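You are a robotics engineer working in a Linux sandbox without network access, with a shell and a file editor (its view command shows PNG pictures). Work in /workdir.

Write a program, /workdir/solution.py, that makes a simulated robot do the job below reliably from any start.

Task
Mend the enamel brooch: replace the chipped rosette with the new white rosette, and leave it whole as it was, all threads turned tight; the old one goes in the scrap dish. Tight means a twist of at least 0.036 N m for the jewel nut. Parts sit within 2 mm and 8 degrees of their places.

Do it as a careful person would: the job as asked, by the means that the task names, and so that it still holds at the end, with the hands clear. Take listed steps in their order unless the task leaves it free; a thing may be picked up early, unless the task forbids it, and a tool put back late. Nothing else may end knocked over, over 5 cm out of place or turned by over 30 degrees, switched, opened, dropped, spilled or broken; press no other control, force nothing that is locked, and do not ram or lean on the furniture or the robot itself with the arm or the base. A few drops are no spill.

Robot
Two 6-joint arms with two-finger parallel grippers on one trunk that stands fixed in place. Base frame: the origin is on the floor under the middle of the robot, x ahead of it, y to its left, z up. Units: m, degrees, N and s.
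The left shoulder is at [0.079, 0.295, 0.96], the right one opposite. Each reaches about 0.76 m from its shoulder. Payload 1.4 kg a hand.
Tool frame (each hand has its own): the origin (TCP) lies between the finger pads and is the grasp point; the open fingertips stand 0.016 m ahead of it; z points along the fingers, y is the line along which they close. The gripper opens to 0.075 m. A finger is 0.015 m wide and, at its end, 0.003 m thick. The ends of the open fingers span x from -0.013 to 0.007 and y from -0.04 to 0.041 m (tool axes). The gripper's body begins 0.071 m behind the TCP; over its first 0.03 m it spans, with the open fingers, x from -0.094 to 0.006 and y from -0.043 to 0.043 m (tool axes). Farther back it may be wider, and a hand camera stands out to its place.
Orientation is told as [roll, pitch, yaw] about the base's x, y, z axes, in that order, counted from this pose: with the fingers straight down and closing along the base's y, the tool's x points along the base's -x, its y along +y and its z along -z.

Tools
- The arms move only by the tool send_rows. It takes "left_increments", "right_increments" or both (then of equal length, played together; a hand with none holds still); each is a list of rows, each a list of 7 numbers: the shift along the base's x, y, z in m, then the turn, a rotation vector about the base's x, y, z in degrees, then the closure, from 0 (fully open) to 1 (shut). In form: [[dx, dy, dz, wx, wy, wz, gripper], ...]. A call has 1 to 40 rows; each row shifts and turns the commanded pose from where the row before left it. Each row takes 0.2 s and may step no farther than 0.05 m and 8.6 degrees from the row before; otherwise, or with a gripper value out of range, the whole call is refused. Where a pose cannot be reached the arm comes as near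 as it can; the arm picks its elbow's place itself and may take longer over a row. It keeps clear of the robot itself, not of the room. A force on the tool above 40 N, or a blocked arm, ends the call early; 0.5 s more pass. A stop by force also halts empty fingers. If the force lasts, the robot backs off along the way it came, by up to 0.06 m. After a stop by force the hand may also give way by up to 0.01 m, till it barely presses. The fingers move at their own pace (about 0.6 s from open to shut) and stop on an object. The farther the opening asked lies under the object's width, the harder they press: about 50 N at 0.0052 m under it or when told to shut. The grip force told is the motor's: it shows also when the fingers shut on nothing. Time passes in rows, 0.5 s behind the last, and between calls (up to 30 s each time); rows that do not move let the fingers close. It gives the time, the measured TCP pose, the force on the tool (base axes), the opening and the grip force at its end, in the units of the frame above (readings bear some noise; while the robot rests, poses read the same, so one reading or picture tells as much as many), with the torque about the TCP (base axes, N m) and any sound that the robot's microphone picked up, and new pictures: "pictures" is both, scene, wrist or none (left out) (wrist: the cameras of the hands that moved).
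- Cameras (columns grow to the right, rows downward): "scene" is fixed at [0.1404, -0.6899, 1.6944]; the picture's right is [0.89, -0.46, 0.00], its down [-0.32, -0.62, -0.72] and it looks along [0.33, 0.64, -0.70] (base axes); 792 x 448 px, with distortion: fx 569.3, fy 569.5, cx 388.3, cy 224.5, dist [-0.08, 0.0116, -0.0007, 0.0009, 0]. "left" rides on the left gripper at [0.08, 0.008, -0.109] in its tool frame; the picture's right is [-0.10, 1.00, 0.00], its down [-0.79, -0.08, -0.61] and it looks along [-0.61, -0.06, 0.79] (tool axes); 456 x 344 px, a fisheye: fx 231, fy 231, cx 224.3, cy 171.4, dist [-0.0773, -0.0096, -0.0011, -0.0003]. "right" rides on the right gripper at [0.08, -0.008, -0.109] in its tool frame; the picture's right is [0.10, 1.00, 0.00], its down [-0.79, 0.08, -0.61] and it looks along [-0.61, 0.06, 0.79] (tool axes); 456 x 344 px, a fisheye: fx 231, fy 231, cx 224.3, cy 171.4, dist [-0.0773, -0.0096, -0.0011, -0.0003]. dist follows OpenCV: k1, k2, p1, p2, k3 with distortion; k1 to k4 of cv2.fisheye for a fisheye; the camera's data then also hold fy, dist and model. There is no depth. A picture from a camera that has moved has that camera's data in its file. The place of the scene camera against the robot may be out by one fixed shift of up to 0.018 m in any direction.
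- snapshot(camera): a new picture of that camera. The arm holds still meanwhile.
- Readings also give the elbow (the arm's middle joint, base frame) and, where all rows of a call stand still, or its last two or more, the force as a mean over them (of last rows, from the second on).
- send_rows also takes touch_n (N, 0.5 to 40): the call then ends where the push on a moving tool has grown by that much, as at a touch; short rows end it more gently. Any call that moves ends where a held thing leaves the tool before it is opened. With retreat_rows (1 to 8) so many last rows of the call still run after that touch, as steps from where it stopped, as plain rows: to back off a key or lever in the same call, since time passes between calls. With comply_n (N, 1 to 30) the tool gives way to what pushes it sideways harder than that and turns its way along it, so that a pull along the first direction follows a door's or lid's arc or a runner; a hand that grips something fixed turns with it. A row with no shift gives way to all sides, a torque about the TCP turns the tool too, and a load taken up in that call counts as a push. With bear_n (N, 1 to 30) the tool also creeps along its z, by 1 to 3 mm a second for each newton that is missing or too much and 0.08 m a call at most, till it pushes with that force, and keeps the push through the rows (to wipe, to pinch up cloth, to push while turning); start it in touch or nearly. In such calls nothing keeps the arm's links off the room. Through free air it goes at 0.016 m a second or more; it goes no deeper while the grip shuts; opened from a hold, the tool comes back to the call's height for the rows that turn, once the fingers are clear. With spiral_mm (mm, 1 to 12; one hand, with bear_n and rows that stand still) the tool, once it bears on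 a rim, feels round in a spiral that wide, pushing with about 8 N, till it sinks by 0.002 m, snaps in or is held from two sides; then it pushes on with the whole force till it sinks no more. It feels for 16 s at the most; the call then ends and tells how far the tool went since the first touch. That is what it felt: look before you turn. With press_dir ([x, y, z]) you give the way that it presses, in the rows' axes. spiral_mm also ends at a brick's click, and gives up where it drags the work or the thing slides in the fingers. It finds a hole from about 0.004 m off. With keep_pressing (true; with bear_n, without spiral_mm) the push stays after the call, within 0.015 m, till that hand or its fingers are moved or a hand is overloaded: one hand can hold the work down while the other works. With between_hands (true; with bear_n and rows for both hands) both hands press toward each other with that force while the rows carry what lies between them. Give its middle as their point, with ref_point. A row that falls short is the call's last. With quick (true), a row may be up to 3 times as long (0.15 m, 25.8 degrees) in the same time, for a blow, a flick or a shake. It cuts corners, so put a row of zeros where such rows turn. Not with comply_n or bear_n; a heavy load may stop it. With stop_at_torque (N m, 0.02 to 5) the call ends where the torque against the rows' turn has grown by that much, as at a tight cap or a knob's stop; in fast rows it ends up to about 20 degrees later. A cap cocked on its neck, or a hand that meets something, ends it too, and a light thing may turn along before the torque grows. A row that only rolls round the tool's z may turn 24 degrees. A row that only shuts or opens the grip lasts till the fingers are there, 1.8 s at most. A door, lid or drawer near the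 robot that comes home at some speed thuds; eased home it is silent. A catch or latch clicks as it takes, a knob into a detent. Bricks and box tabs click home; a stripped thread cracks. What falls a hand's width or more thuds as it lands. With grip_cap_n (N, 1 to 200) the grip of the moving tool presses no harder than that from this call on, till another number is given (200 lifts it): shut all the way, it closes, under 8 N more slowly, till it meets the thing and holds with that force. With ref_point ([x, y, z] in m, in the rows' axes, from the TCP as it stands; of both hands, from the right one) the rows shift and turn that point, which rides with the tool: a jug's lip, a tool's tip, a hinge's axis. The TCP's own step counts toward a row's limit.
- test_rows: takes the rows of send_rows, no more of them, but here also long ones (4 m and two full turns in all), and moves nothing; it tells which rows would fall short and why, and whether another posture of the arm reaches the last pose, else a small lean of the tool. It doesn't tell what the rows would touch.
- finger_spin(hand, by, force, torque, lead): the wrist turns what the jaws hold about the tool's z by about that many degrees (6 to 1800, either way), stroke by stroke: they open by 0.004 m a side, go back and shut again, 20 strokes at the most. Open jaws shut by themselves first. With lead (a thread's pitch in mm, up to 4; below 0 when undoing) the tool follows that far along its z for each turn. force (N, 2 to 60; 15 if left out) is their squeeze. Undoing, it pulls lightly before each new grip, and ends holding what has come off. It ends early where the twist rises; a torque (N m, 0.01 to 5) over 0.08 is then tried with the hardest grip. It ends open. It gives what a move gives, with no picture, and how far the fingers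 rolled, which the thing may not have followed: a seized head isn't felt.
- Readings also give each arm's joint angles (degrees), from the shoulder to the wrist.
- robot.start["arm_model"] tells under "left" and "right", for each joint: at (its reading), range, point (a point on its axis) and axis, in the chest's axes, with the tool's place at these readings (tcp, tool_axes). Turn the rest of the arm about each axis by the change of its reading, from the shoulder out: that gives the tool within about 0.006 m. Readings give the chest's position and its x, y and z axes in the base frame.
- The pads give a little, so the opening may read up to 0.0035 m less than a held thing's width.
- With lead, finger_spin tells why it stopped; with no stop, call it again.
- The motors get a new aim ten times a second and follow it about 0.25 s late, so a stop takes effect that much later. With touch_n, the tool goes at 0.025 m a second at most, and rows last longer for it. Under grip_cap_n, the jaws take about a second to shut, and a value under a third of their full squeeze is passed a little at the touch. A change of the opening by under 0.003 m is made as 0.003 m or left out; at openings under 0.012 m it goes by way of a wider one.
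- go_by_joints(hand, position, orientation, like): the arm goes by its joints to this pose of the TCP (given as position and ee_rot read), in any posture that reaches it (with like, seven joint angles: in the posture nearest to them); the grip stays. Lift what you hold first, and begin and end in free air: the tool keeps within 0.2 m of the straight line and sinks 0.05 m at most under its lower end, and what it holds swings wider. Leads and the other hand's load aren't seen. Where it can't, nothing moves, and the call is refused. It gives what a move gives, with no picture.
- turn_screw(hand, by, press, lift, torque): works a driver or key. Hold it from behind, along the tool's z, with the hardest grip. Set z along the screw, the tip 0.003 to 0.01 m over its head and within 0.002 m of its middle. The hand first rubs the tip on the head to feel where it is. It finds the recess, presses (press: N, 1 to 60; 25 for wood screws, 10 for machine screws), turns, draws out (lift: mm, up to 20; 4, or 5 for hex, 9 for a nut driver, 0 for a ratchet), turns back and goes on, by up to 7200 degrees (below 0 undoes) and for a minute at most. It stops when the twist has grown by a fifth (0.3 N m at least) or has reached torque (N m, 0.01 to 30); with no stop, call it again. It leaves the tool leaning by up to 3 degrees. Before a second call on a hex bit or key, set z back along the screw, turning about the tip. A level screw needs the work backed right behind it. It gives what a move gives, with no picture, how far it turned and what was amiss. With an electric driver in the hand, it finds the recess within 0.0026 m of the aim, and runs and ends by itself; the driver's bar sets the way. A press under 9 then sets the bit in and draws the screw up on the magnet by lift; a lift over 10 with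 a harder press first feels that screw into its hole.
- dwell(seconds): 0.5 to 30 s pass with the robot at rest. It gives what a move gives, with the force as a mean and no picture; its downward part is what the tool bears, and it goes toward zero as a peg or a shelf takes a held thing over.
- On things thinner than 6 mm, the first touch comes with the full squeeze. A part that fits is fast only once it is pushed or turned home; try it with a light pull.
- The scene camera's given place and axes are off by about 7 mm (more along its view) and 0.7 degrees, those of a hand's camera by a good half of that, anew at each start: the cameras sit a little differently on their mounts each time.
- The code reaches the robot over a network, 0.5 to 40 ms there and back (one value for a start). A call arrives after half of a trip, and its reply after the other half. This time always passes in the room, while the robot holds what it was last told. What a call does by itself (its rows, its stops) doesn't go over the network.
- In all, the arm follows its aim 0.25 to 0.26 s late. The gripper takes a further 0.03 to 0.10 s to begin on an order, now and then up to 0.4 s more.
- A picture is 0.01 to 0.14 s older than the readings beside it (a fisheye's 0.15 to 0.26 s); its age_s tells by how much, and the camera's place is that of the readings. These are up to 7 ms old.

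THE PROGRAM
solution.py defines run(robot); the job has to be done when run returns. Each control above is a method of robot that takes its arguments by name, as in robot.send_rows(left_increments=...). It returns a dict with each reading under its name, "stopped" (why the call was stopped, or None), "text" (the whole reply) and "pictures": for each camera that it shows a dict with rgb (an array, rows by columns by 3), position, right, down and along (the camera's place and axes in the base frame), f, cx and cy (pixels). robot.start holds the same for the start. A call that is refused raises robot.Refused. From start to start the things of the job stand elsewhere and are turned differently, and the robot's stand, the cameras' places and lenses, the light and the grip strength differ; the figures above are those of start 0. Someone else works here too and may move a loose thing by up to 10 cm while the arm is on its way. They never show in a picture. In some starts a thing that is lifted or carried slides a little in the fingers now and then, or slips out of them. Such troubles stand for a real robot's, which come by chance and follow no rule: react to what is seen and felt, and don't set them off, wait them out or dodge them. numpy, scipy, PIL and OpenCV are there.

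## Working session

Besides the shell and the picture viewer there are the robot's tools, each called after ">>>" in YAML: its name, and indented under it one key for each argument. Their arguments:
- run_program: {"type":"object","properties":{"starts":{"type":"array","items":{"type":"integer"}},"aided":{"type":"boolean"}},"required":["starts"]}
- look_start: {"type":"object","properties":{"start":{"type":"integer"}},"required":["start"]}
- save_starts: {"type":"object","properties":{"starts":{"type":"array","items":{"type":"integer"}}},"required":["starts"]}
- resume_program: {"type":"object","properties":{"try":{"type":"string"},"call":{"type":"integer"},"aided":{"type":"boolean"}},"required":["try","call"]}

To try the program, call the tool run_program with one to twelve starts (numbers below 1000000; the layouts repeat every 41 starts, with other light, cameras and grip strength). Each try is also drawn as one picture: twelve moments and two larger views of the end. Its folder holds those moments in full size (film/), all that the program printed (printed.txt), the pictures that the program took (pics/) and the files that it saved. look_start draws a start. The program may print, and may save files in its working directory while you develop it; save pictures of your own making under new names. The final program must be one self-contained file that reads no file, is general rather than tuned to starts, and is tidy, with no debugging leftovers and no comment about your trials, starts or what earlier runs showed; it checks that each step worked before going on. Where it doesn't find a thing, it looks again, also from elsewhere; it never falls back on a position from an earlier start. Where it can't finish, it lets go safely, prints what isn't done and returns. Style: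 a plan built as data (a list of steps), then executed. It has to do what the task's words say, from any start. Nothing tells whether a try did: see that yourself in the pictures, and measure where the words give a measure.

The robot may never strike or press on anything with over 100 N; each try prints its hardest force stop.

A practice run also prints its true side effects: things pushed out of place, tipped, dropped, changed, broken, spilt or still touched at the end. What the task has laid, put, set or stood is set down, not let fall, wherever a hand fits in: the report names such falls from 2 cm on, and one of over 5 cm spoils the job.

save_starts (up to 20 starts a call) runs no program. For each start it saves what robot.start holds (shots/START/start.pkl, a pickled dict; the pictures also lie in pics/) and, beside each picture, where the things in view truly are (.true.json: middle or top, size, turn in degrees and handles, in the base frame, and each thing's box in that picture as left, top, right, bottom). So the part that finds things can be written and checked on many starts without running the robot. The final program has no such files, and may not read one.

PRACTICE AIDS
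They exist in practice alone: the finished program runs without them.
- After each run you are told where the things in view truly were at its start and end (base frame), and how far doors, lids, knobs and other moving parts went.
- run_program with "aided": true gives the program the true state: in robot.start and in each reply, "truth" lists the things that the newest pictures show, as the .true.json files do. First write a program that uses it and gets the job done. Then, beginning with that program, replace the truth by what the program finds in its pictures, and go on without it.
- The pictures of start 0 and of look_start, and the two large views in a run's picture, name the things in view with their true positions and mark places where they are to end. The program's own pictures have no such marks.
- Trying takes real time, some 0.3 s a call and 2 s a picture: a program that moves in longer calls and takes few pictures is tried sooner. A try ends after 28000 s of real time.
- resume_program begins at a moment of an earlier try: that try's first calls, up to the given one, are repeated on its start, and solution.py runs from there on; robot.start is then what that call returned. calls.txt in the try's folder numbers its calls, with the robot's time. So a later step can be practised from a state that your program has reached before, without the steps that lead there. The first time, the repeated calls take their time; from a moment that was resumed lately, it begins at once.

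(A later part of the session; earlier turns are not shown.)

>>> run_program:
  starts: [125,127,128,130,132,137,106,113,123,126]
  aided: true

```text
start 125: the program ran to its end; ended at 664 s after 460 calls; force stops 0; side effects: none; picture: runs/036_start125/film.png
truly, at the start (base frame, m): new white rosette middle [0.368, 0.125, 0.77], turned -80.0 degrees; pink rosette middle [0.408, 0.03, 0.794], turned -90.0 degrees; yellow rosette middle [0.408, 0.03, 0.8], turned -90.0 degrees; jewel nut middle [0.408, 0.03, 0.809], turned -90.0 degrees; chipped rosette middle [0.408, 0.03, 0.789], turned -90.0 degrees; scrap dish top [0.428, -0.13, 0.763], turned 180.0 degrees; scrap dish middle [0.428, -0.13, 0.768], turned -90.0 degrees; brooch back middle [0.397, 0.03, 0.791], turned -90.0 degrees; brooch board middle [0.408, 0.03, 0.766], turned -90.0 degrees; orange earring card middle [0.58, 0.25, 0.753], turned -85.0 degrees; brooch leaflet middle [0.652, -0.02, 0.883], turned -90.0 degrees; padded mailer middle [0.63, -0.32, 0.757], turned -88.0 degrees
truly, at the end (base frame, m): new white rosette middle [0.398, -0.004, 0.78], turned -76.0 degrees; pink rosette middle [0.332, 0.062, 0.762], turned -90.0 degrees; yellow rosette middle [0.332, -0.027, 0.762], turned -88.0 degrees; jewel nut middle [0.451, 0.074, 0.765], turned 150.0 degrees; chipped rosette middle [0.428, -0.127, 0.766], turned -33.0 degrees; scrap dish top [0.428, -0.13, 0.763], turned 180.0 degrees; brooch back middle [0.397, 0.03, 0.791], turned -91.0 degrees; brooch board middle [0.408, 0.03, 0.766], turned -90.0 degrees; scrap dish middle [0.428, -0.13, 0.768], turned -90.0 degrees; brooch leaflet middle [0.652, -0.02, 0.883], turned -90.0 degrees; orange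 earring card middle [0.58, 0.25, 0.753], turned -85.0 degrees; scarf middle [0.464, -0.544, 0.773], its own corners [[0.435, -0.571, 0.755], [0.385, -0.63, 0.797], [0.397, -0.458, 0.75], [0.499, -0.441, 0.75]], 23% lying open; purple earring card middle [0.665, 0.245, 0.753], turned -94.0 degrees; padded mailer middle [0.63, -0.32, 0.757], turned -88.0 degrees
Setback: the place is out of the arm's reach
Setback: test drop
Stopped, as the new rosette is out of the arm's reach. Not done: put the new rosette on the post; put the pink rosette on the post; put the yellow rosette on the post; start the jewel nut on its thread; turn the jewel nut tight; check the brooch and take the hand clear.
real 880 cpu 25 calls 461

start 127: the program ran to its end; ended at 851 s after 643 calls; force stops 0; side effects: none; picture: runs/036_start127/film.png
truly, at the start (base frame, m): new white rosette middle [0.318, 0.175, 0.77], turned -80.0 degrees; pink rosette middle [0.358, 0.08, 0.794], turned -90.0 degrees; yellow rosette middle [0.358, 0.08, 0.8], turned -90.0 degrees; jewel nut middle [0.358, 0.08, 0.809], turned -90.0 degrees; chipped rosette middle [0.358, 0.08, 0.789], turned -90.0 degrees; scrap dish top [0.378, -0.08, 0.763], turned 180.0 degrees; scrap dish middle [0.378, -0.08, 0.768], turned -90.0 degrees; brooch back middle [0.347, 0.08, 0.791], turned -90.0 degrees; brooch board middle [0.358, 0.08, 0.766], turned -90.0 degrees; orange earring card middle [0.53, 0.3, 0.753], turned -85.0 degrees; brooch leaflet middle [0.587, 0.036, 0.883], turned -89.0 degrees; purple earring card middle [0.615, 0.295, 0.753], turned -94.0 degrees; thank you card middle [0.6, 0.425, 0.75], turned -94.0 degrees; padded mailer middle [0.58, -0.27, 0.757], turned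 -88.0 degrees
truly, at the end (base frame, m): new white rosette middle [0.359, 0.081, 0.789], turned -85.0 degrees; pink rosette middle [0.387, 0.02, 0.762], turned -85.0 degrees; yellow rosette middle [0.285, 0.004, 0.762], turned -81.0 degrees; jewel nut middle [0.403, 0.124, 0.765], turned 32.0 degrees; chipped rosette middle [0.38, -0.078, 0.766], turned -19.0 degrees; scrap dish top [0.379, -0.081, 0.763], turned 180.0 degrees; brooch back middle [0.347, 0.08, 0.791], turned -90.0 degrees; brooch board middle [0.358, 0.08, 0.766], turned -90.0 degrees; scrap dish middle [0.379, -0.081, 0.768], turned -90.0 degrees; brooch leaflet middle [0.587, 0.036, 0.883], turned -89.0 degrees; orange earring card middle [0.53, 0.3, 0.753], turned -85.0 degrees; scarf middle [0.414, -0.494, 0.773], its own corners [[0.385, -0.521, 0.755], [0.335, -0.58, 0.797], [0.347, -0.408, 0.75], [0.449, -0.391, 0.75]], 23% lying open; purple earring card middle [0.615, 0.295, 0.753], turned -94.0 degrees; padded mailer middle [0.58, -0.27, 0.757], turned -88.0 degrees; bracelet sleeve middle [0.596, -0.415, 0.756], turned -90.0 degrees; thank you card middle [0.6, 0.425, 0.75], turned -94.0 degrees
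truly, parts that move: postal scale tare button slides from 0 (shut) to 2 (open) mm: -0 at the start, -0 to -0 on the way, -0 at the end; label printer print button slides from 0 (shut) to 2 (open) mm: -0 at the start, -0 to -0 on the way, -0 at the end
Setback: test drop
Setback: test drop
Setback: test drop
real 1130 cpu 41 calls 644

start 128: the program ran to its end; ended at 742 s after 571 calls; force stops 0; side effects: none; picture: runs/036_start128/film.png
truly, at the start (base frame, m): new white rosette middle [0.318, 0.175, 0.77], turned -80.0 degrees; pink rosette middle [0.358, 0.08, 0.794], turned -90.0 degrees; yellow rosette middle [0.358, 0.08, 0.8], turned -90.0 degrees; jewel nut middle [0.358, 0.08, 0.809], turned -90.0 degrees; chipped rosette middle [0.358, 0.08, 0.789], turned -90.0 degrees; scrap dish top [0.378, -0.08, 0.763], turned 180.0 degrees; scrap dish middle [0.378, -0.08, 0.768], turned -90.0 degrees; brooch back middle [0.347, 0.08, 0.791], turned -90.0 degrees; brooch board middle [0.358, 0.08, 0.766], turned -90.0 degrees; orange earring card middle [0.53, 0.3, 0.753], turned -85.0 degrees; brooch leaflet middle [0.602, 0.03, 0.883], turned -90.0 degrees; purple earring card middle [0.615, 0.295, 0.753], turned -94.0 degrees; thank you card middle [0.6, 0.425, 0.75], turned -94.0 degrees; padded mailer middle [0.58, -0.27, 0.757], turned -88.0 degrees
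truly, at the end (base frame, m): new white rosette middle [0.318, 0.175, 0.77], turned -80.0 degrees; pink rosette middle [0.283, 0.007, 0.762], turned -87.0 degrees; yellow rosette middle [0.417, 0.051, 0.762], turned -86.0 degrees; jewel nut middle [0.402, 0.124, 0.765], turned -16.0 degrees; chipped rosette middle [0.338, 0.05, 0.783], turned -49.0 degrees; scrap dish top [0.38, -0.08, 0.763], turned 179.0 degrees; brooch back middle [0.347, 0.081, 0.791], turned -91.0 degrees; brooch board middle [0.358, 0.08, 0.766], turned -90.0 degrees; scrap dish middle [0.38, -0.08, 0.768], turned -91.0 degrees; brooch leaflet middle [0.602, 0.03, 0.883], turned -90.0 degrees; scarf middle [0.414, -0.494, 0.773], its own corners [[0.385, -0.521, 0.755], [0.335, -0.58, 0.797], [0.347, -0.408, 0.75], [0.449, -0.391, 0.75]], 23% lying open; orange earring card middle [0.53, 0.3, 0.753], turned -85.0 degrees; purple earring card middle [0.615, 0.295, 0.753], turned -94.0 degrees; padded mailer middle [0.58, -0.27, 0.757], turned -88.0 degrees; bracelet sleeve middle [0.596, -0.415, 0.756], turned -90.0 degrees; bracelet sleeve middle [0.596, -0.52, 0.756], turned -90.0 degrees
truly, parts that move: label printer power button slides from 0 (shut) to 2 (open) mm: -0 at the start, -0 to -0 on the way, -0 at the end; label printer print button slides from 0 (shut) to 2 (open) mm: -0 at the start, -0 to -0 on the way, -0 at the end
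Setback: test drop
Setback: the hand does not get to its place
Setback: the place is out of the arm's reach
Setback: the hand does not get to its place
Setback: the hand does not get to its place
Setback: the hand does not get to its place
Stopped, as the hand does not get to its place. Not done: put the chipped rosette in the scrap dish; put the new rosette on the post; put the pink rosette on the post; put the yellow rosette on the post; start the jewel nut on its thread; turn the jewel nut tight; check the brooch and take the hand clear.
real 1079 cpu 33 calls 572

start 130: the program ran to its end; ended at 899 s after 680 calls; force stops 0; side effects: none; picture: runs/036_start130/film.png
truly, at the start (base frame, m): new white rosette middle [0.368, 0.025, 0.77], turned -80.0 degrees; pink rosette middle [0.408, -0.07, 0.794], turned -90.0 degrees; yellow rosette middle [0.408, -0.07, 0.8], turned -90.0 degrees; jewel nut middle [0.408, -0.07, 0.809], turned -90.0 degrees; chipped rosette middle [0.408, -0.07, 0.789], turned -90.0 degrees; scrap dish top [0.428, -0.23, 0.763], turned 180.0 degrees; scrap dish middle [0.428, -0.23, 0.768], turned -90.0 degrees; brooch back middle [0.397, -0.07, 0.791], turned -90.0 degrees; brooch board middle [0.408, -0.07, 0.766], turned -90.0 degrees; brooch leaflet middle [0.652, -0.12, 0.883], turned -90.0 degrees; orange earring card middle [0.58, 0.15, 0.753], turned -85.0 degrees; padded mailer middle [0.63, -0.42, 0.757], turned -88.0 degrees
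truly, at the end (base frame, m): new white rosette middle [0.409, -0.071, 0.789], turned -83.0 degrees; pink rosette middle [0.334, -0.175, 0.762], turned -88.0 degrees; yellow rosette middle [0.334, -0.115, 0.762], turned -88.0 degrees; jewel nut middle [0.467, -0.13, 0.765], turned 7.0 degrees; chipped rosette middle [0.429, -0.23, 0.766], turned -155.0 degrees; scrap dish top [0.428, -0.23, 0.763], turned 180.0 degrees; brooch back middle [0.397, -0.071, 0.791], turned -90.0 degrees; brooch board middle [0.408, -0.07, 0.766], turned -90.0 degrees; scrap dish middle [0.428, -0.23, 0.768], turned -90.0 degrees; brooch leaflet middle [0.652, -0.12, 0.883], turned -90.0 degrees; orange earring card middle [0.58, 0.15, 0.753], turned -85.0 degrees; purple earring card middle [0.665, 0.145, 0.753], turned -94.0 degrees; green earring card middle [0.75, 0.15, 0.753], turned -88.0 degrees; padded mailer middle [0.63, -0.42, 0.757], turned -88.0 degrees; order slip middle [0.595, 0.42, 0.75], turned -90.0 degrees; thank you card middle [0.65, 0.275, 0.75], turned -94.0 degrees
truly, parts that move: label printer print button slides from 0 (shut) to 2 (open) mm: -0 at the start, -0 to -0 on the way, -0 at the end; label printer power button slides from 0 (shut) to 2 (open) mm: -0 at the start, -0 to -0 on the way, -0 at the end
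Setback: test drop
Setback: the board is not where it was
Setback: test drop
Setback: test drop
real 1132 cpu 44 calls 681

start 132: the program ran to its end; ended at 644 s after 415 calls; force stops 0; side effects: none; picture: runs/036_start132/film.png
truly, at the start (base frame, m): new white rosette middle [0.368, 0.125, 0.77], turned -80.0 degrees; pink rosette middle [0.408, 0.03, 0.794], turned -90.0 degrees; yellow rosette middle [0.408, 0.03, 0.8], turned -90.0 degrees; jewel nut middle [0.408, 0.03, 0.809], turned -90.0 degrees; chipped rosette middle [0.408, 0.03, 0.789], turned -90.0 degrees; scrap dish top [0.428, -0.13, 0.763], turned 180.0 degrees; scrap dish middle [0.428, -0.13, 0.768], turned -90.0 degrees; brooch back middle [0.397, 0.03, 0.791], turned -90.0 degrees; brooch board middle [0.408, 0.03, 0.766], turned -90.0 degrees; orange earring card middle [0.58, 0.25, 0.753], turned -85.0 degrees; brooch leaflet middle [0.652, -0.02, 0.883], turned -90.0 degrees; padded mailer middle [0.63, -0.32, 0.757], turned -88.0 degrees
truly, at the end (base frame, m): new white rosette middle [0.42, -0.003, 0.779], turned -88.0 degrees; pink rosette middle [0.423, 0.164, 0.762], turned -87.0 degrees; yellow rosette middle [0.333, -0.014, 0.762], turned -87.0 degrees; jewel nut middle [0.452, 0.075, 0.765], turned 5.0 degrees; chipped rosette middle [0.431, -0.127, 0.766], turned 148.0 degrees; scrap dish top [0.428, -0.13, 0.763], turned 180.0 degrees; brooch back middle [0.397, 0.029, 0.791], turned -89.0 degrees; brooch board middle [0.408, 0.03, 0.766], turned -90.0 degrees; scrap dish middle [0.428, -0.13, 0.768], turned -90.0 degrees; brooch leaflet middle [0.652, -0.02, 0.883], turned -90.0 degrees; orange earring card middle [0.58, 0.25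, 0.753], turned -85.0 degrees; scarf middle [0.464, -0.544, 0.773], its own corners [[0.435, -0.571, 0.755], [0.385, -0.63, 0.797], [0.397, -0.458, 0.75], [0.499, -0.441, 0.75]], 23% lying open; purple earring card middle [0.665, 0.245, 0.753], turned -94.0 degrees; padded mailer middle [0.63, -0.32, 0.757], turned -88.0 degrees
truly, parts that move: label printer power button slides from 0 (shut) to 2 (open) mm: -0 at the start, -0 to -0 on the way, -0 at the end
Setback: test drop
Setback: test drop
Stopped, as the new rosette is out of the arm's reach. Not done: put the new rosette on the post; put the pink rosette on the post; put the yellow rosette on the post; start the jewel nut on its thread; turn the jewel nut tight; check the brooch and take the hand clear.
real 828 cpu 33 calls 416

start 137: the program ran to its end; ended at 630 s after 391 calls; force stops 0; side effects: none; picture: runs/036_start137/film.png
truly, at the start (base frame, m): new white rosette middle [0.368, 0.225, 0.77], turned -80.0 degrees; pink rosette middle [0.408, 0.13, 0.794], turned -90.0 degrees; yellow rosette middle [0.408, 0.13, 0.8], turned -90.0 degrees; jewel nut middle [0.408, 0.13, 0.809], turned -90.0 degrees; chipped rosette middle [0.408, 0.13, 0.789], turned -90.0 degrees; scrap dish top [0.428, -0.03, 0.763], turned 180.0 degrees; scrap dish middle [0.428, -0.03, 0.768], turned -90.0 degrees; brooch back middle [0.397, 0.13, 0.791], turned -90.0 degrees; brooch board middle [0.408, 0.13, 0.766], turned -90.0 degrees; orange earring card middle [0.58, 0.35, 0.753], turned -85.0 degrees; brooch leaflet middle [0.645, 0.085, 0.883], turned -88.0 degrees; purple earring card middle [0.665, 0.345, 0.753], turned -94.0 degrees
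truly, at the end (base frame, m): new white rosette middle [0.368, 0.225, 0.77], turned -80.0 degrees; pink rosette middle [0.438, 0.071, 0.762], turned -89.0 degrees; yellow rosette middle [0.333, 0.055, 0.762], turned -86.0 degrees; jewel nut middle [0.437, 0.189, 0.765], turned -7.0 degrees; chipped rosette middle [0.373, 0.173, 0.777], turned -152.0 degrees; scrap dish top [0.428, -0.03, 0.763], turned 180.0 degrees; brooch back middle [0.397, 0.129, 0.791], turned -89.0 degrees; brooch board middle [0.408, 0.13, 0.766], turned -90.0 degrees; scrap dish middle [0.428, -0.03, 0.768], turned -90.0 degrees; brooch leaflet middle [0.645, 0.085, 0.883], turned -88.0 degrees; scarf middle [0.464, -0.444, 0.773], its own corners [[0.435, -0.471, 0.755], [0.385, -0.53, 0.797], [0.397, -0.358, 0.75], [0.499, -0.341, 0.75]], 23% lying open; orange earring card middle [0.58, 0.35, 0.753], turned -85.0 degrees; purple earring card middle [0.665, 0.345, 0.753], turned -94.0 degrees; bracelet sleeve middle [0.646, -0.365, 0.756], turned -90.0 degrees; padded mailer middle [0.63, -0.22, 0.757], turned -88.0 degrees
truly, parts that move: label printer power button slides from 0 (shut) to 2 (open) mm: -0 at the start, -0 to -0 on the way, -0 at the end; label printer print button slides from 0 (shut) to 2 (open) mm: -0 at the start, -0 to -0 on the way, -0 at the end
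Setback: test drop
Setback: the chipped rosette is not where it was
Setback: the chipped rosette is not where it was
Setback: the chipped rosette is not where it was
Setback: the chipped rosette is not where it was
Setback: the chipped rosette is not where it was
Stopped, as the chipped rosette is not where it was. Not done: put the chipped rosette in the scrap dish; put the new rosette on the post; put the pink rosette on the post; put the yellow rosette on the post; start the jewel nut on its thread; turn the jewel nut tight; check the brooch and take the hand clear.
real 812 cpu 35 calls 392

start 106: the program ran to its end; ended at 827 s after 621 calls; force stops 0; side effects: none; picture: runs/036_start106/film.png
truly, at the start (base frame, m): new white rosette middle [0.518, 0.225, 0.77], turned -80.0 degrees; pink rosette middle [0.558, 0.13, 0.794], turned -90.0 degrees; yellow rosette middle [0.558, 0.13, 0.8], turned -90.0 degrees; jewel nut middle [0.558, 0.13, 0.809], turned -90.0 degrees; chipped rosette middle [0.558, 0.13, 0.789], turned -90.0 degrees; scrap dish top [0.578, -0.03, 0.763], turned -180.0 degrees; brooch back middle [0.547, 0.13, 0.791], turned -90.0 degrees; brooch board middle [0.558, 0.13, 0.766], turned -90.0 degrees; scrap dish middle [0.578, -0.03, 0.768], turned -90.0 degrees
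truly, at the end (base frame, m): new white rosette middle [0.562, 0.093, 0.778], turned -80.0 degrees; pink rosette middle [0.575, 0.264, 0.762], turned -106.0 degrees; yellow rosette middle [0.484, 0.07, 0.762], turned -89.0 degrees; jewel nut middle [0.482, 0.143, 0.765], turned -52.0 degrees; chipped rosette middle [0.577, -0.024, 0.766], turned 132.0 degrees; scrap dish top [0.578, -0.03, 0.763], turned -180.0 degrees; brooch back middle [0.547, 0.13, 0.791], turned -91.0 degrees; brooch board middle [0.558, 0.13, 0.766], turned -90.0 degrees; scrap dish middle [0.578, -0.03, 0.768], turned -90.0 degrees; brooch leaflet middle [0.8, 0.083, 0.883], turned -91.0 degrees; orange earring card middle [0.73, 0.35, 0.753], turned -85.0 degrees; purple earring card middle [0.815, 0.345, 0.753], turned -94.0 degrees; scarf middle [0.615, -0.443, 0.773], its own corners [[0.585, -0.47, 0.755], [0.535, -0.53, 0.797], [0.547, -0.358, 0.75], [0.649, -0.34, 0.75]], 23% lying open
Setback: test drop
Setback: test drop
Stopped, as the new rosette is out of the arm's reach. Not done: put the new rosette on the post; put the pink rosette on the post; put the yellow rosette on the post; start the jewel nut on its thread; turn the jewel nut tight; check the brooch and take the hand clear.
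real 1022 cpu 29 calls 622

start 113: the program ran to its end; ended at 653 s after 468 calls; force stops 0; side effects: none; picture: runs/036_start113/film.png
truly, at the start (base frame, m): new white rosette middle [0.468, 0.025, 0.77], turned -80.0 degrees; pink rosette middle [0.508, -0.07, 0.794], turned -90.0 degrees; yellow rosette middle [0.508, -0.07, 0.8], turned -90.0 degrees; jewel nut middle [0.508, -0.07, 0.809], turned -90.0 degrees; chipped rosette middle [0.508, -0.07, 0.789], turned -90.0 degrees; scrap dish top [0.528, -0.23, 0.763], turned 180.0 degrees; scrap dish middle [0.528, -0.23, 0.768], turned -90.0 degrees; brooch back middle [0.497, -0.07, 0.791], turned -90.0 degrees; brooch board middle [0.508, -0.07, 0.766], turned -90.0 degrees
truly, at the end (base frame, m): new white rosette middle [0.468, 0.025, 0.77], turned -80.0 degrees; pink rosette middle [0.431, -0.057, 0.762], turned -88.0 degrees; yellow rosette middle [0.447, -0.129, 0.762], turned -82.0 degrees; jewel nut middle [0.508, -0.131, 0.765], turned -65.0 degrees; chipped rosette middle [0.556, -0.092, 0.774], turned -90.0 degrees; scrap dish top [0.528, -0.23, 0.763], turned 180.0 degrees; brooch back middle [0.496, -0.07, 0.791], turned -90.0 degrees; brooch board middle [0.508, -0.07, 0.766], turned -90.0 degrees; scrap dish middle [0.528, -0.23, 0.768], turned -90.0 degrees; brooch leaflet middle [0.752, -0.12, 0.883], turned -90.0 degrees; orange earring card middle [0.68, 0.15, 0.753], turned -85.0 degrees; purple earring card middle [0.765, 0.145, 0.753], turned -94.0 degrees; padded mailer middle [0.73, -0.42, 0.757], turned -88.0 degrees
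truly, parts that move: label printer power button slides from 0 (shut) to 2 (open) mm: -0 at the start, -0 to -0 on the way, -0 at the end
Setback: test drop
Stopped, as the chipped rosette is out of the arm's reach. Not done: put the chipped rosette in the scrap dish; put the new rosette on the post; put the pink rosette on the post; put the yellow rosette on the post; start the jewel nut on its thread; turn the jewel nut tight; check the brooch and take the hand clear.
real 851 cpu 26 calls 469

start 123: the program ran to its end; ended at 625 s after 415 calls; force stops 0; side effects: none; picture: runs/036_start123/film.png
truly, at the start (base frame, m): new white rosette middle [0.468, 0.175, 0.77], turned -80.0 degrees; pink rosette middle [0.508, 0.08, 0.794], turned -90.0 degrees; yellow rosette middle [0.508, 0.08, 0.8], turned -90.0 degrees; jewel nut middle [0.508, 0.08, 0.809], turned -90.0 degrees; chipped rosette middle [0.508, 0.08, 0.789], turned -90.0 degrees; scrap dish top [0.528, -0.08, 0.763], turned 180.0 degrees; brooch back middle [0.497, 0.08, 0.791], turned -90.0 degrees; brooch board middle [0.508, 0.08, 0.766], turned -90.0 degrees; scrap dish middle [0.528, -0.08, 0.768], turned -90.0 degrees; orange earring card middle [0.68, 0.3, 0.753], turned -85.0 degrees
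truly, at the end (base frame, m): new white rosette middle [0.468, 0.175, 0.77], turned -80.0 degrees; pink rosette middle [0.508, 0.079, 0.794], turned -86.0 degrees; yellow rosette middle [0.508, 0.079, 0.8], turned -85.0 degrees; chipped rosette middle [0.508, 0.079, 0.789], turned -86.0 degrees; scrap dish top [0.528, -0.08, 0.763], turned 180.0 degrees; brooch back middle [0.497, 0.079, 0.791], turned -90.0 degrees; brooch board middle [0.508, 0.08, 0.766], turned -90.0 degrees; scrap dish middle [0.528, -0.08, 0.768], turned -90.0 degrees; brooch leaflet middle [0.752, 0.03, 0.883], turned -90.0 degrees; orange earring card middle [0.68, 0.3, 0.753], turned -85.0 degrees; purple earring card middle [0.765, 0.295, 0.753], turned -94.0 degrees; scarf middle [0.564, -0.494, 0.773], its own corners [[0.535, -0.521, 0.755], [0.485, -0.58, 0.797], [0.497, -0.408, 0.75], [0.599, -0.391, 0.75]], 23% lying open
Setback: the fingers missed the jewel nut
Setback: the fingers missed the jewel nut
Setback: the fingers missed the jewel nut
Setback: the fingers missed the jewel nut
Setback: the fingers missed the jewel nut
Setback: the fingers missed the jewel nut
Stopped, as the fingers missed the jewel nut. Not done: unscrew the jewel nut and lay it aside; lay the yellow rosette aside; lay the pink rosette aside; put the chipped rosette in the scrap dish; put the new rosette on the post; put the pink rosette on the post; put the yellow rosette on the post; start the jewel nut on its thread; turn the jewel nut tight; check the brooch and take the hand clear.
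real 754 cpu 14 calls 416

start 126: the program ran to its end; ended at 846 s after 623 calls; force stops 0; side effects: none; picture: runs/036_start126/film.png
truly, at the start (base frame, m): new white rosette middle [0.318, 0.125, 0.77], turned -80.0 degrees; pink rosette middle [0.358, 0.03, 0.794], turned -90.0 degrees; yellow rosette middle [0.358, 0.03, 0.8], turned -90.0 degrees; jewel nut middle [0.358, 0.03, 0.809], turned -90.0 degrees; chipped rosette middle [0.358, 0.03, 0.789], turned -90.0 degrees; scrap dish top [0.378, -0.13, 0.763], turned 180.0 degrees; scrap dish middle [0.378, -0.13, 0.768], turned -90.0 degrees; brooch back middle [0.347, 0.03, 0.791], turned -90.0 degrees; brooch board middle [0.358, 0.03, 0.766], turned -90.0 degrees; brooch leaflet middle [0.602, -0.02, 0.883], turned -90.0 degrees; orange earring card middle [0.53, 0.25, 0.753], turned -85.0 degrees; purple earring card middle [0.615, 0.245, 0.753], turned -94.0 degrees; padded mailer middle [0.58, -0.32, 0.757], turned -88.0 degrees; thank you card middle [0.6, 0.375, 0.75], turned -94.0 degrees
truly, at the end (base frame, m): new white rosette middle [0.358, 0.03, 0.789], turned -88.0 degrees; pink rosette middle [0.283, 0.061, 0.762], turned -89.0 degrees; yellow rosette middle [0.283, -0.045, 0.762], turned -87.0 degrees; jewel nut middle [0.418, 0.059, 0.765], turned -18.0 degrees; chipped rosette middle [0.379, -0.129, 0.766], turned 157.0 degrees; scrap dish top [0.378, -0.13, 0.763], turned 180.0 degrees; brooch back middle [0.347, 0.03, 0.791], turned -90.0 degrees; brooch board middle [0.358, 0.03, 0.766], turned -90.0 degrees; scrap dish middle [0.378, -0.13, 0.768], turned -90.0 degrees; brooch leaflet middle [0.602, -0.02, 0.883], turned -90.0 degrees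; orange earring card middle [0.53, 0.25, 0.753], turned -85.0 degrees; purple earring card middle [0.615, 0.245, 0.753], turned -94.0 degrees; scarf middle [0.414, -0.544, 0.773], its own corners [[0.385, -0.571, 0.755], [0.335, -0.63, 0.797], [0.347, -0.458, 0.75], [0.449, -0.441, 0.75]], 23% lying open; padded mailer middle [0.58, -0.32, 0.757], turned -88.0 degrees; green earring card middle [0.7, 0.25, 0.753], turned -88.0 degrees; bracelet sleeve middle [0.596, -0.465, 0.756], turned -90.0 degrees
truly, parts that move: label printer print button slides from 0 (shut) to 2 (open) mm: -0 at the start, -0 to -0 on the way, -0 at the end
Setback: test drop
Setback: test drop
Setback: test drop
real 1051 cpu 34 calls 624
```

```bash
cd /workdir; cat sm.sh seg.sh; for s in 125 132 106 113 128 137; do echo "== $s"; grep -n -A400 "EXP drop" runs/036_start$s/dev.txt | grep -v "fit back\|miss\|look True" | grep "EXP\|fit \(new\|chip\)\|take\|Setb\|Stopped\|regrip" | cut -c1-150 | tail -12; done
```

```text
#!/bin/bash
# sm.sh RUNNUMBER [pattern]
for d in /workdir/runs/$1_start*; do echo "#### $(basename $d)"; grep -E "${2:-=====|Setback|touch|strokes|pull|take|STOPPED|Stopped|mended|laid|tight|awry|real|Error|pushed}" $(ls $d/dev.txt $d/printed.txt 2>/dev/null | head -1) | grep -v "^      " | sed -e 's/ \+/ /g' -e 's/===== /=/' | cut -c1-${3:-90} | tr '\n' ';'; echo; done
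#!/bin/bash
# seg.sh RUN from to [grep -v pattern]
awk -v a=$2 -v b=$3 '{ if ($1 ~ /^[0-9]+$/) n=$1; if (n>=a && n<=b) print }' $(ls /workdir/runs/$1/dev.txt /workdir/runs/$1/printed.txt 2>/dev/null | head -1) | grep -vE "${4:-XXXX}" | sed -E -e 's/ +/ /g' -e 's/\[ /[/g' -e 's/ \| board.*//' | cut -c1-${5:-150}
== 125
458:447 EXP drop new rosette [ -8.19 -37.04] 
459-Setback: test drop
462-452      fit new rosette [ -8.97 -32.43  17.93] yaw -168.0 tilt 40.4 share 1.000 
467-456      fit new rosette [ -9.52 -32.18  18.98] yaw -168.5 tilt 40.2 share 0.992 
470-Stopped, as the new rosette is out of the arm's reach. Not done: put the new rosette on the post; put the pink rosette on the post; put the yellow
== 132
404-375 take new rosette -12.64 6 
409-380      fit new rosette [-39.73  94.91   7.99] yaw 9.9 tilt 0.1 share 1.000 
413-383      fit new rosette [-39.68  94.73   8.  ] yaw 9.9 tilt 0.2 share 1.000 
417-388      fit new rosette [-39.56  94.83   7.97] yaw 10.0 tilt 0.5 share 0.958 
421-392      fit new rosette [-39.6   94.8    7.98] yaw 10.3 tilt 0.6 share 0.986 
425-394      fit new rosette [-39.77  94.4    7.98] yaw 9.9 tilt 0.1 share 0.981 
427-397      fit new rosette [  8.62 -34.44  70.4 ] yaw 9.2 tilt 0.9 share 0.907 in hand [-0.11 -0.44  2.58] 
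429:401 EXP drop new rosette [  9.71 -32.61] 
430-Setback: test drop
435-407      fit new rosette [ 10.33 -30.54  20.77] yaw -178.6 tilt 38.1 share 0.984 
440-411      fit new rosette [ 11.67 -30.92  18.7 ] yaw -179.1 tilt 37.9 share 0.987 
443-Stopped, as the new rosette is out of the arm's reach. Not done: put the new rosette on the post; put the pink rosette on the post; put the yellow
== 106
545-583      fit new rosette [-39.41  94.56   7.99] yaw 10.0 tilt 0.2 share 1.000 
549-586      fit new rosette [-39.5   94.53   8.  ] yaw 10.0 tilt 0.2 share 1.000 
553-591      fit new rosette [-39.37  94.47   7.99] yaw 10.1 tilt 0.2 share 0.972 
557-597      fit new rosette [-39.33  94.49   8.01] yaw 10.3 tilt 0.2 share 0.972 
561-599      fit new rosette [-39.34  94.55   7.98] yaw 9.7 tilt 0.2 share 0.986 
565-601      fit new rosette [-38.04  93.45   7.97] yaw 9.8 tilt 1.0 share 0.923 
567-604      fit new rosette [ 10.33 -39.61  64.87] yaw 9.9 tilt 2.4 share 0.923 in hand [ 0.2  -0.22  4.16] 
569:608 EXP drop new rosette [ 10.56 -41.48] 
570-Setback: test drop
573-613      fit new rosette [  5.36 -36.58  14.29] yaw -81.5 tilt 33.4 share 1.000 
578-617      fit new rosette [  3.61 -35.8   16.91] yaw -81.8 tilt 33.6 share 1.000 
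581-Stopped, as the new rosette is out of the arm's reach. Not done: put the new rosette on the post; put the pink rosette on the post; put the yellow
== 113
429:444 EXP drop chipped rosette [ 42.41 -23.01] 
430-Setback: test drop
445-460      fit chipped rosette [ 45.99 -22.17  13.4 ] yaw -90.7 tilt 25.3 share 0.889 
450-464      fit chipped rosette [ 46.45 -21.87  12.59] yaw -90.3 tilt 25.3 share 0.860 
454-Stopped, as the chipped rosette is out of the arm's reach. Not done: put the chipped rosette in the scrap dish; put the new rosette on the post; p
== 128
500-514 take chipped rosette -40.61 25 
505-518      fit chipped rosette [-19.49 -27.99  21.61] yaw -16.0 tilt 53.0 share 0.765 
509-520      fit chipped rosette [-19.63 -27.9   21.74] yaw -16.1 tilt 52.9 share 0.686 
513-531      fit chipped rosette [-19.41 -28.14  21.39] yaw -15.9 tilt 52.9 share 0.686 
517-537      fit chipped rosette [-19.77 -27.83  21.85] yaw -16.3 tilt 52.8 share 0.725 
521-542      fit chipped rosette [-19.77 -27.96  21.68] yaw -16.4 tilt 52.7 share 0.745 
525-547      fit chipped rosette [-19.82 -27.91  21.76] yaw -16.5 tilt 52.6 share 0.745 
529-552      fit chipped rosette [-19.68 -28.01  21.61] yaw -16.5 tilt 52.6 share 0.784 
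533-557      fit chipped rosette [-19.64 -28.03  21.58] yaw -16.8 tilt 52.6 share 0.824 
537-562      fit chipped rosette [-19.74 -28.    21.61] yaw -16.8 tilt 52.4 share 0.784 
539-Setback: the hand does not get to its place
542-Stopped, as the hand does not get to its place. Not done: put the chipped rosette in the scrap dish; put the new rosette on the post; put the pink
== 137
416-358 take chipped rosette -80.42 -15 
421-362      fit chipped rosette [-35.47  41.59  16.08] yaw -12.7 tilt 33.4 share 0.627 
425-364      fit chipped rosette [-35.66  41.67  16.02] yaw -13.1 tilt 33.4 share 0.608 
429-373      fit chipped rosette [-35.83  41.61  16.03] yaw -13.0 tilt 33.3 share 0.600 
430-Setback: the chipped rosette is not where it was
433-377      fit chipped rosette [-35.92  41.36  18.14] yaw -102.9 tilt 33.8 share 0.919 
438-381      fit chipped rosette [-35.41  41.51  16.1 ] yaw -102.9 tilt 33.9 share 0.908 
440-381 take chipped rosette -80.42 -15 
445-385      fit chipped rosette [-35.72  41.73  15.94] yaw -13.2 tilt 33.9 share 0.647 
449-387      fit chipped rosette [-35.52  41.53  16.07] yaw -12.4 tilt 33.8 share 0.549 
450-Setback: the chipped rosette is not where it was
453-Stopped, as the chipped rosette is not where it was. Not done: put the chipped rosette in the scrap dish; put the new rosette on the post; put the
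```

```bash
cd /workdir && grep -n "regrip\|TURN\|Setb\|strokes\|pull\|mount" runs/036_start123/dev.txt | cut -c1-220 | head -40
```

```text
5:3 mount [-4.57  2.47  5.79] 0.26 
6:8 mount [-4.63  2.7   6.06] 0.22 
7:11 mount [-4.7   2.62  6.11] 0.2 
27:19 strokes 22 -85.91 34.09 
40:34 TURN 116.7 gone 116.7 screwed 2043 tip [ 0.23  2.38 48.25] F [-2.8  3.1 -0.5] T [ 0.01 -0.02 -0.01] open 12.8 grip 35.8 cmd-q [ 0.07  0.24 -0.44  0.22  0.07  0.07] None 
47:43 TURN 116.7 gone 116.6 screwed 1927 tip [ 1.1   2.78 47.8 ] F [-3.8  2.6 -1. ] T [-0.02 -0.05 -0.01] open 12.6 grip 14.1 cmd-q [ 0.09  0.62 -1.02  0.63  0.11  0.21] None 
54:53 TURN 116.7 gone 116.6 screwed 1810 tip [ 1.03  2.76 48.18] F [ 0.8 -1.4 -0.6] T [ 0.02 -0.02  0.03] open 13.3 grip 13.5 cmd-q [ 0.1   0.41 -0.65  0.3  -0.02  0.23] None 
61:61 TURN 116.7 gone 116.6 screwed 1693 tip [ 0.65  1.72 52.01] F [-4.4  3.1 -1.2] T [-0.01  0.    0.01] open 12.6 grip 12.1 cmd-q [ 0.14  0.28 -0.04 -0.16  0.12  0.33] None 
68:68 TURN 116.7 gone 116.6 screwed 1577 tip [ 0.87  1.9  49.63] F [0.1 0.9 0.5] T [ 0.03 -0.01 -0.01] open 13.3 grip 13.5 cmd-q [ 0.09  0.06 -0.   -0.19  0.02  0.2 ] None 
90:99 TURN 116.7 gone 116.6 screwed 1460 tip [ 1.85  1.39 50.69] F [-1.2  1.9 -0.6] T [-0.01 -0.03 -0.01] open 12.6 grip 12.8 cmd-q [ 0.08  0.21 -0.21  0.06  0.01  0.27] None 
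97:106 TURN 116.7 gone 116.6 screwed 1344 tip [ 0.62  1.56 50.26] F [-4.3  2.2 -0.5] T [ 0.   -0.02  0.01] open 13.3 grip 13.9 cmd-q [ 0.16  0.14 -0.02 -0.16  0.14  0.33] None 
104:115 TURN 116.7 gone 116.6 screwed 1227 tip [ 0.72  2.77 50.26] F [-1.5  0.8 -0.4] T [ 0.04 -0.04 -0.05] open 12.6 grip 15.8 cmd-q [ 0.15  0.36 -0.53  0.26  0.08  0.38] None 
111:124 TURN 116.7 gone 116.7 screwed 1110 tip [ 0.77  1.97 51.68] F [-3.5  1.9 -1. ] T [ 0.01  0.   -0.01] open 13.3 grip 13.5 cmd-q [ 0.16  0.39 -0.49  0.24  0.19  0.27] None 
118:132 TURN 116.7 gone 116.7 screwed 994 tip [ 1.13  2.38 50.54] F [-3.6  3.2  0.4] T [-0.01 -0.01 -0.01] open 12.6 grip 12.1 cmd-q [ 0.12  0.46 -0.61  0.36  0.17  0.24] None 
125:139 TURN 116.7 gone 116.7 screwed 877 tip [ 1.95  2.85 51.36] F [ 1.1 -0.2  0.5] T [-0.01  0.   -0.05] open 13.1 grip 13.9 cmd-q [ 0.19  0.21 -0.21  0.06  0.29  0.3 ] None 
132:147 TURN 116.7 gone 116.5 screwed 761 tip [ 0.64  1.02 52.36] F [-2.8  2.5 -1.3] T [-0.01 -0.05  0.  ] open 12.6 grip 12.1 cmd-q [ 0.06  0.32 -0.41  0.33  0.3   0.37] None 
142:159 TURN 116.8 gone 116.6 screwed 644 tip [ 1.33  2.23 51.24] F [-1.8  2.  -0.8] T [ 0.    0.01 -0.03] open 13.3 grip 13.5 cmd-q [ 0.15  0.38 -0.5   0.44  0.01  0.46] None 
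158:177 TURN 116.8 gone 116.8 screwed 527 tip [ 1.92  2.86 51.61] F [-2.5  0.8 -1. ] T [0. 0. 0.] open 12.6 grip 11.6 cmd-q [ 0.14  0.34 -0.54  0.29  0.09  0.23] None 
174:200 TURN 116.8 gone 116.7 screwed 410 tip [ 0.58  1.87 51.7 ] F [0.9 0.3 0.2] T [ 0.01  0.02 -0.01] open 13.1 grip 13.7 cmd-q [ 0.22  0.36 -0.44  0.14  0.2   0.4 ] None 
184:209 TURN 116.8 gone 116.8 screwed 294 tip [ 1.05  1.17 52.14] F [ 0.6  0.7 -0.1] T [-0.02  0.   -0.04] open 12.6 grip 11.6 cmd-q [ 0.08  0.15 -0.1   0.02 -0.02  0.18] None 
191:216 TURN 116.8 gone 116.7 screwed 177 tip [ 1.3   1.76 51.57] F [-4.   2.5 -0.4] T [-0.01 -0.03  0.01] open 13.1 grip 13.5 cmd-q [ 0.17  0.18 -0.2   0.15  0.07  0.36] None 
198:223 TURN 116.9 gone 116.8 screwed 60 tip [ 0.01  1.53 52.35] F [-4.8  2.6 -1.3] T [-0.03 -0.01  0.  ] open 12.6 grip 11.2 cmd-q [ 0.12  0.29 -0.43  0.18  0.15  0.33] None 
208:231 TURN 120.0 gone 119.9 screwed -60 tip [-0.46  1.8  52.54] F [-3.7  2.1 -0.7] T [ 0.01 -0.01 -0.03] open 13.1 grip 13.2 cmd-q [ 0.05  0.01 -0.03 -0.32 -0.    0.15] None 
212:235 pull 2.82 1.58 0.5 0.97 
225:247 regrip 0.0 0.54 
229:250 regrip 0.0 0.6 
233:253 regrip 0.0 0.71 
237:256 regrip 0.0 0.63 
238:Setback: the fingers missed the jewel nut
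242:261 strokes 22 -86.09 33.91 
255:275 regrip 0.0 0.87 
259:278 regrip 0.0 0.86 
263:281 regrip 0.0 0.83 
267:284 regrip 0.0 0.83 
268:Setback: the fingers missed the jewel nut
272:289 strokes 22 -86.02 33.98 
285:301 regrip 0.0 1.13 
298:317 regrip 0.0 0.41 
302:320 regrip 0.0 0.67 
306:323 regrip 0.0 0.17 
```

```bash
cd /workdir && ./seg.sh 036_start123 222 250 "fit back" 260; cat ty.py; python3 ty.py 036_start123 215 256 "jewel,yellow,brooch back"
```

```text
223 TURN 116.9 gone 116.8 screwed 60 tip [0.01 1.53 52.35] F [-4.8 2.6 -1.3] T [-0.03 -0.01 0. ] open 12.6 grip 11.2 cmd-q [0.12 0.29 -0.43 0.18 0.15 0.33] None 
226 look True 0.94 tip [-0.47 -1.48 52.06] tilt 22.1 yaw -86.0 open 35.5 jump [-0.47 0.05 0.67] 
226 miss [1.3 1.72 -0. 0.05 0.28 0.03] 
228 look True 0.94 tip [0.09 1.07 51.95] tilt 22.0 yaw -85.9 open 35.5 jump [0.48 -0.61 0.11] 
228 miss [0.57 -0.77 0.11 -0.01 0.28 -0.11] 
230 look True 0.91 tip [-0.11 1.22 52. ] tilt 22.0 yaw -85.9 open 13.1 jump [0.16 -0.14 -0.34] 
230 fit jewel nut [-0.33 -0.52 47.32] yaw 0.0 tilt 0.0 share 1.000 
231 TURN 120.0 gone 119.9 screwed -60 tip [-0.46 1.8 52.54] F [-3.7 2.1 -0.7] T [0.01 -0.01 -0.03] open 13.1 grip 13.2 cmd-q [0.05 0.01 -0.03 -0.32 -0. 0.15] None 
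235 look True 1.00 tip [-1.9 -0.97 54.92] tilt 21.8 yaw 33.9 open 12.9 jump [2.28 -0.81 0.94] 
235 fit jewel nut [-0.37 -0.31 50.22] yaw 119.9 tilt 0.5 share 1.000 in hand [0.23 -0.37 4.96] 
235 pull 2.82 1.58 0.5 0.97 
 jewel [-1 -2 58] y-91 t2 | yellow [-1 -1 45] y-85 t2 | pink [-1 -1 40] y-85 t2 | chipped [0 -1 34] y-85 t2 | new [-40 95 11] y-80 t0 | back [-11 -1 36] y-90 t2
240 look True 0.99 tip [-0.21 -0.23 52.52] tilt 21.9 yaw 34.0 open 12.6 jump [-0.71 0.3 -0.64] 
240 fit jewel nut [2.37 1.64 47.86] yaw 120.2 tilt 1.6 share 0.429 in hand [-1.22 -0.06 5.51] 
240 slide [1.29 0.53 47.81] 
 jewel [1 -1 56] y-78 t3 | yellow [1 -1 41] y-86 t1 | pink [0 -1 36] y-86 t1 | chipped [0 -1 30] y-86 t1 | new [-40 95 11] y-80 t0 | back [-11 -1 33] y-91 t1
243 look True 1.00 tip [-1.37 1.69 50.53] tilt 21.7 yaw -45.9 open 35.5 jump [0.16 0.28 -0.57] 
243 miss [2.17 -3.02 1.63 -0.17 -0.25 0.02] 
246 look True 1.00 tip [0.94 -1.2 51.59] tilt 22.6 yaw -45.7 open 35.5 jump [0.25 0.33 -0.18] 
246 miss [-0.2 -0.44 0.58 0.64 0.19 -0.15] 
247 regrip 0.0 0.54 
249 look True 1.00 tip [0.81 -1.15 51.56] tilt 22.6 yaw -45.7 open 35.0 jump [-0.08 -0.24 0.1 ] 
249 miss [-0.03 -0.41 0.6 0.64 0.19 -0.16] 
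250 regrip 0.0 0.6 
import sys,pickle,numpy as np
run,a,b=sys.argv[1],int(sys.argv[2]),int(sys.argv[3])
L=pickle.load(open(f'runs/{run}/log.pkl','rb')); last=None
B=np.array([t for t in L[0][2]['truth'] if t['name']=='brooch board'][0]['centre'])-[0,0,.007]
for i in range(a,min(b+1,len(L))):
    n,k,o=L[i]
    if isinstance(o,dict) and o.get('truth'):
        s=' | '.join('%s %s y%d t%s'%(t['name'].split()[-1 if t['name'].startswith(('brooch','scrap')) else 0],np.round((t['centre']-B)*1e3).astype(int).tolist(),t.get('yaw'),t.get('tilt')) for w in sys.argv[4].split(',') for t in o['truth'] if t['name'].startswith(w) and 'centre' in t)
        if s!=last: print(i,s)
        last=s
215 jewel [0, -1, 53] y-77 t0 | yellow [0, -1, 41] y-86 t0 | back [-11, -1, 32] y-90 t0
216 jewel [0, -1, 54] y39 t0 | yellow [0, -1, 41] y-84 t0 | back [-11, -1, 32] y-89 t0
222 jewel [1, -1, 54] y37 t0 | yellow [0, 0, 41] y-85 t0 | back [-11, 0, 32] y-90 t0
223 jewel [0, -1, 54] y148 t0 | yellow [0, -1, 41] y-83 t0 | back [-11, -1, 32] y-89 t0
224 jewel [0, -1, 54] y148 t0 | yellow [0, -1, 41] y-84 t0 | back [-11, -1, 32] y-89 t0
231 jewel [0, 0, 54] y-92 t0 | yellow [0, 0, 41] y-83 t0 | back [-11, 0, 32] y-89 t0
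232 jewel [0, -1, 55] y-92 t1 | yellow [-1, -1, 41] y-84 t1 | back [-11, -1, 33] y-89 t1
233 jewel [-1, -1, 55] y-91 t2 | yellow [-1, -1, 42] y-85 t2 | back [-12, -1, 33] y-90 t2
234 jewel [-1, -2, 58] y-91 t2 | yellow [-1, -1, 45] y-85 t2 | back [-11, -1, 36] y-90 t2
236 jewel [1, -1, 54] y-78 t3 | yellow [0, -1, 41] y-85 t0 | back [-11, -1, 32] y-90 t0
237 jewel [0, -2, 57] y-78 t3 | yellow [0, -1, 41] y-85 t0 | back [-11, -1, 32] y-90 t0
238 jewel [1, -1, 54] y-78 t3 | yellow [0, -1, 41] y-86 t1 | back [-11, -1, 32] y-91 t0
239 jewel [1, -1, 56] y-78 t3 | yellow [1, -1, 41] y-86 t1 | back [-11, -1, 33] y-91 t1
241 jewel [43, -17, 6] y-53 t0 | yellow [0, 0, 41] y-86 t1 | back [-11, 0, 32] y-91 t0
```

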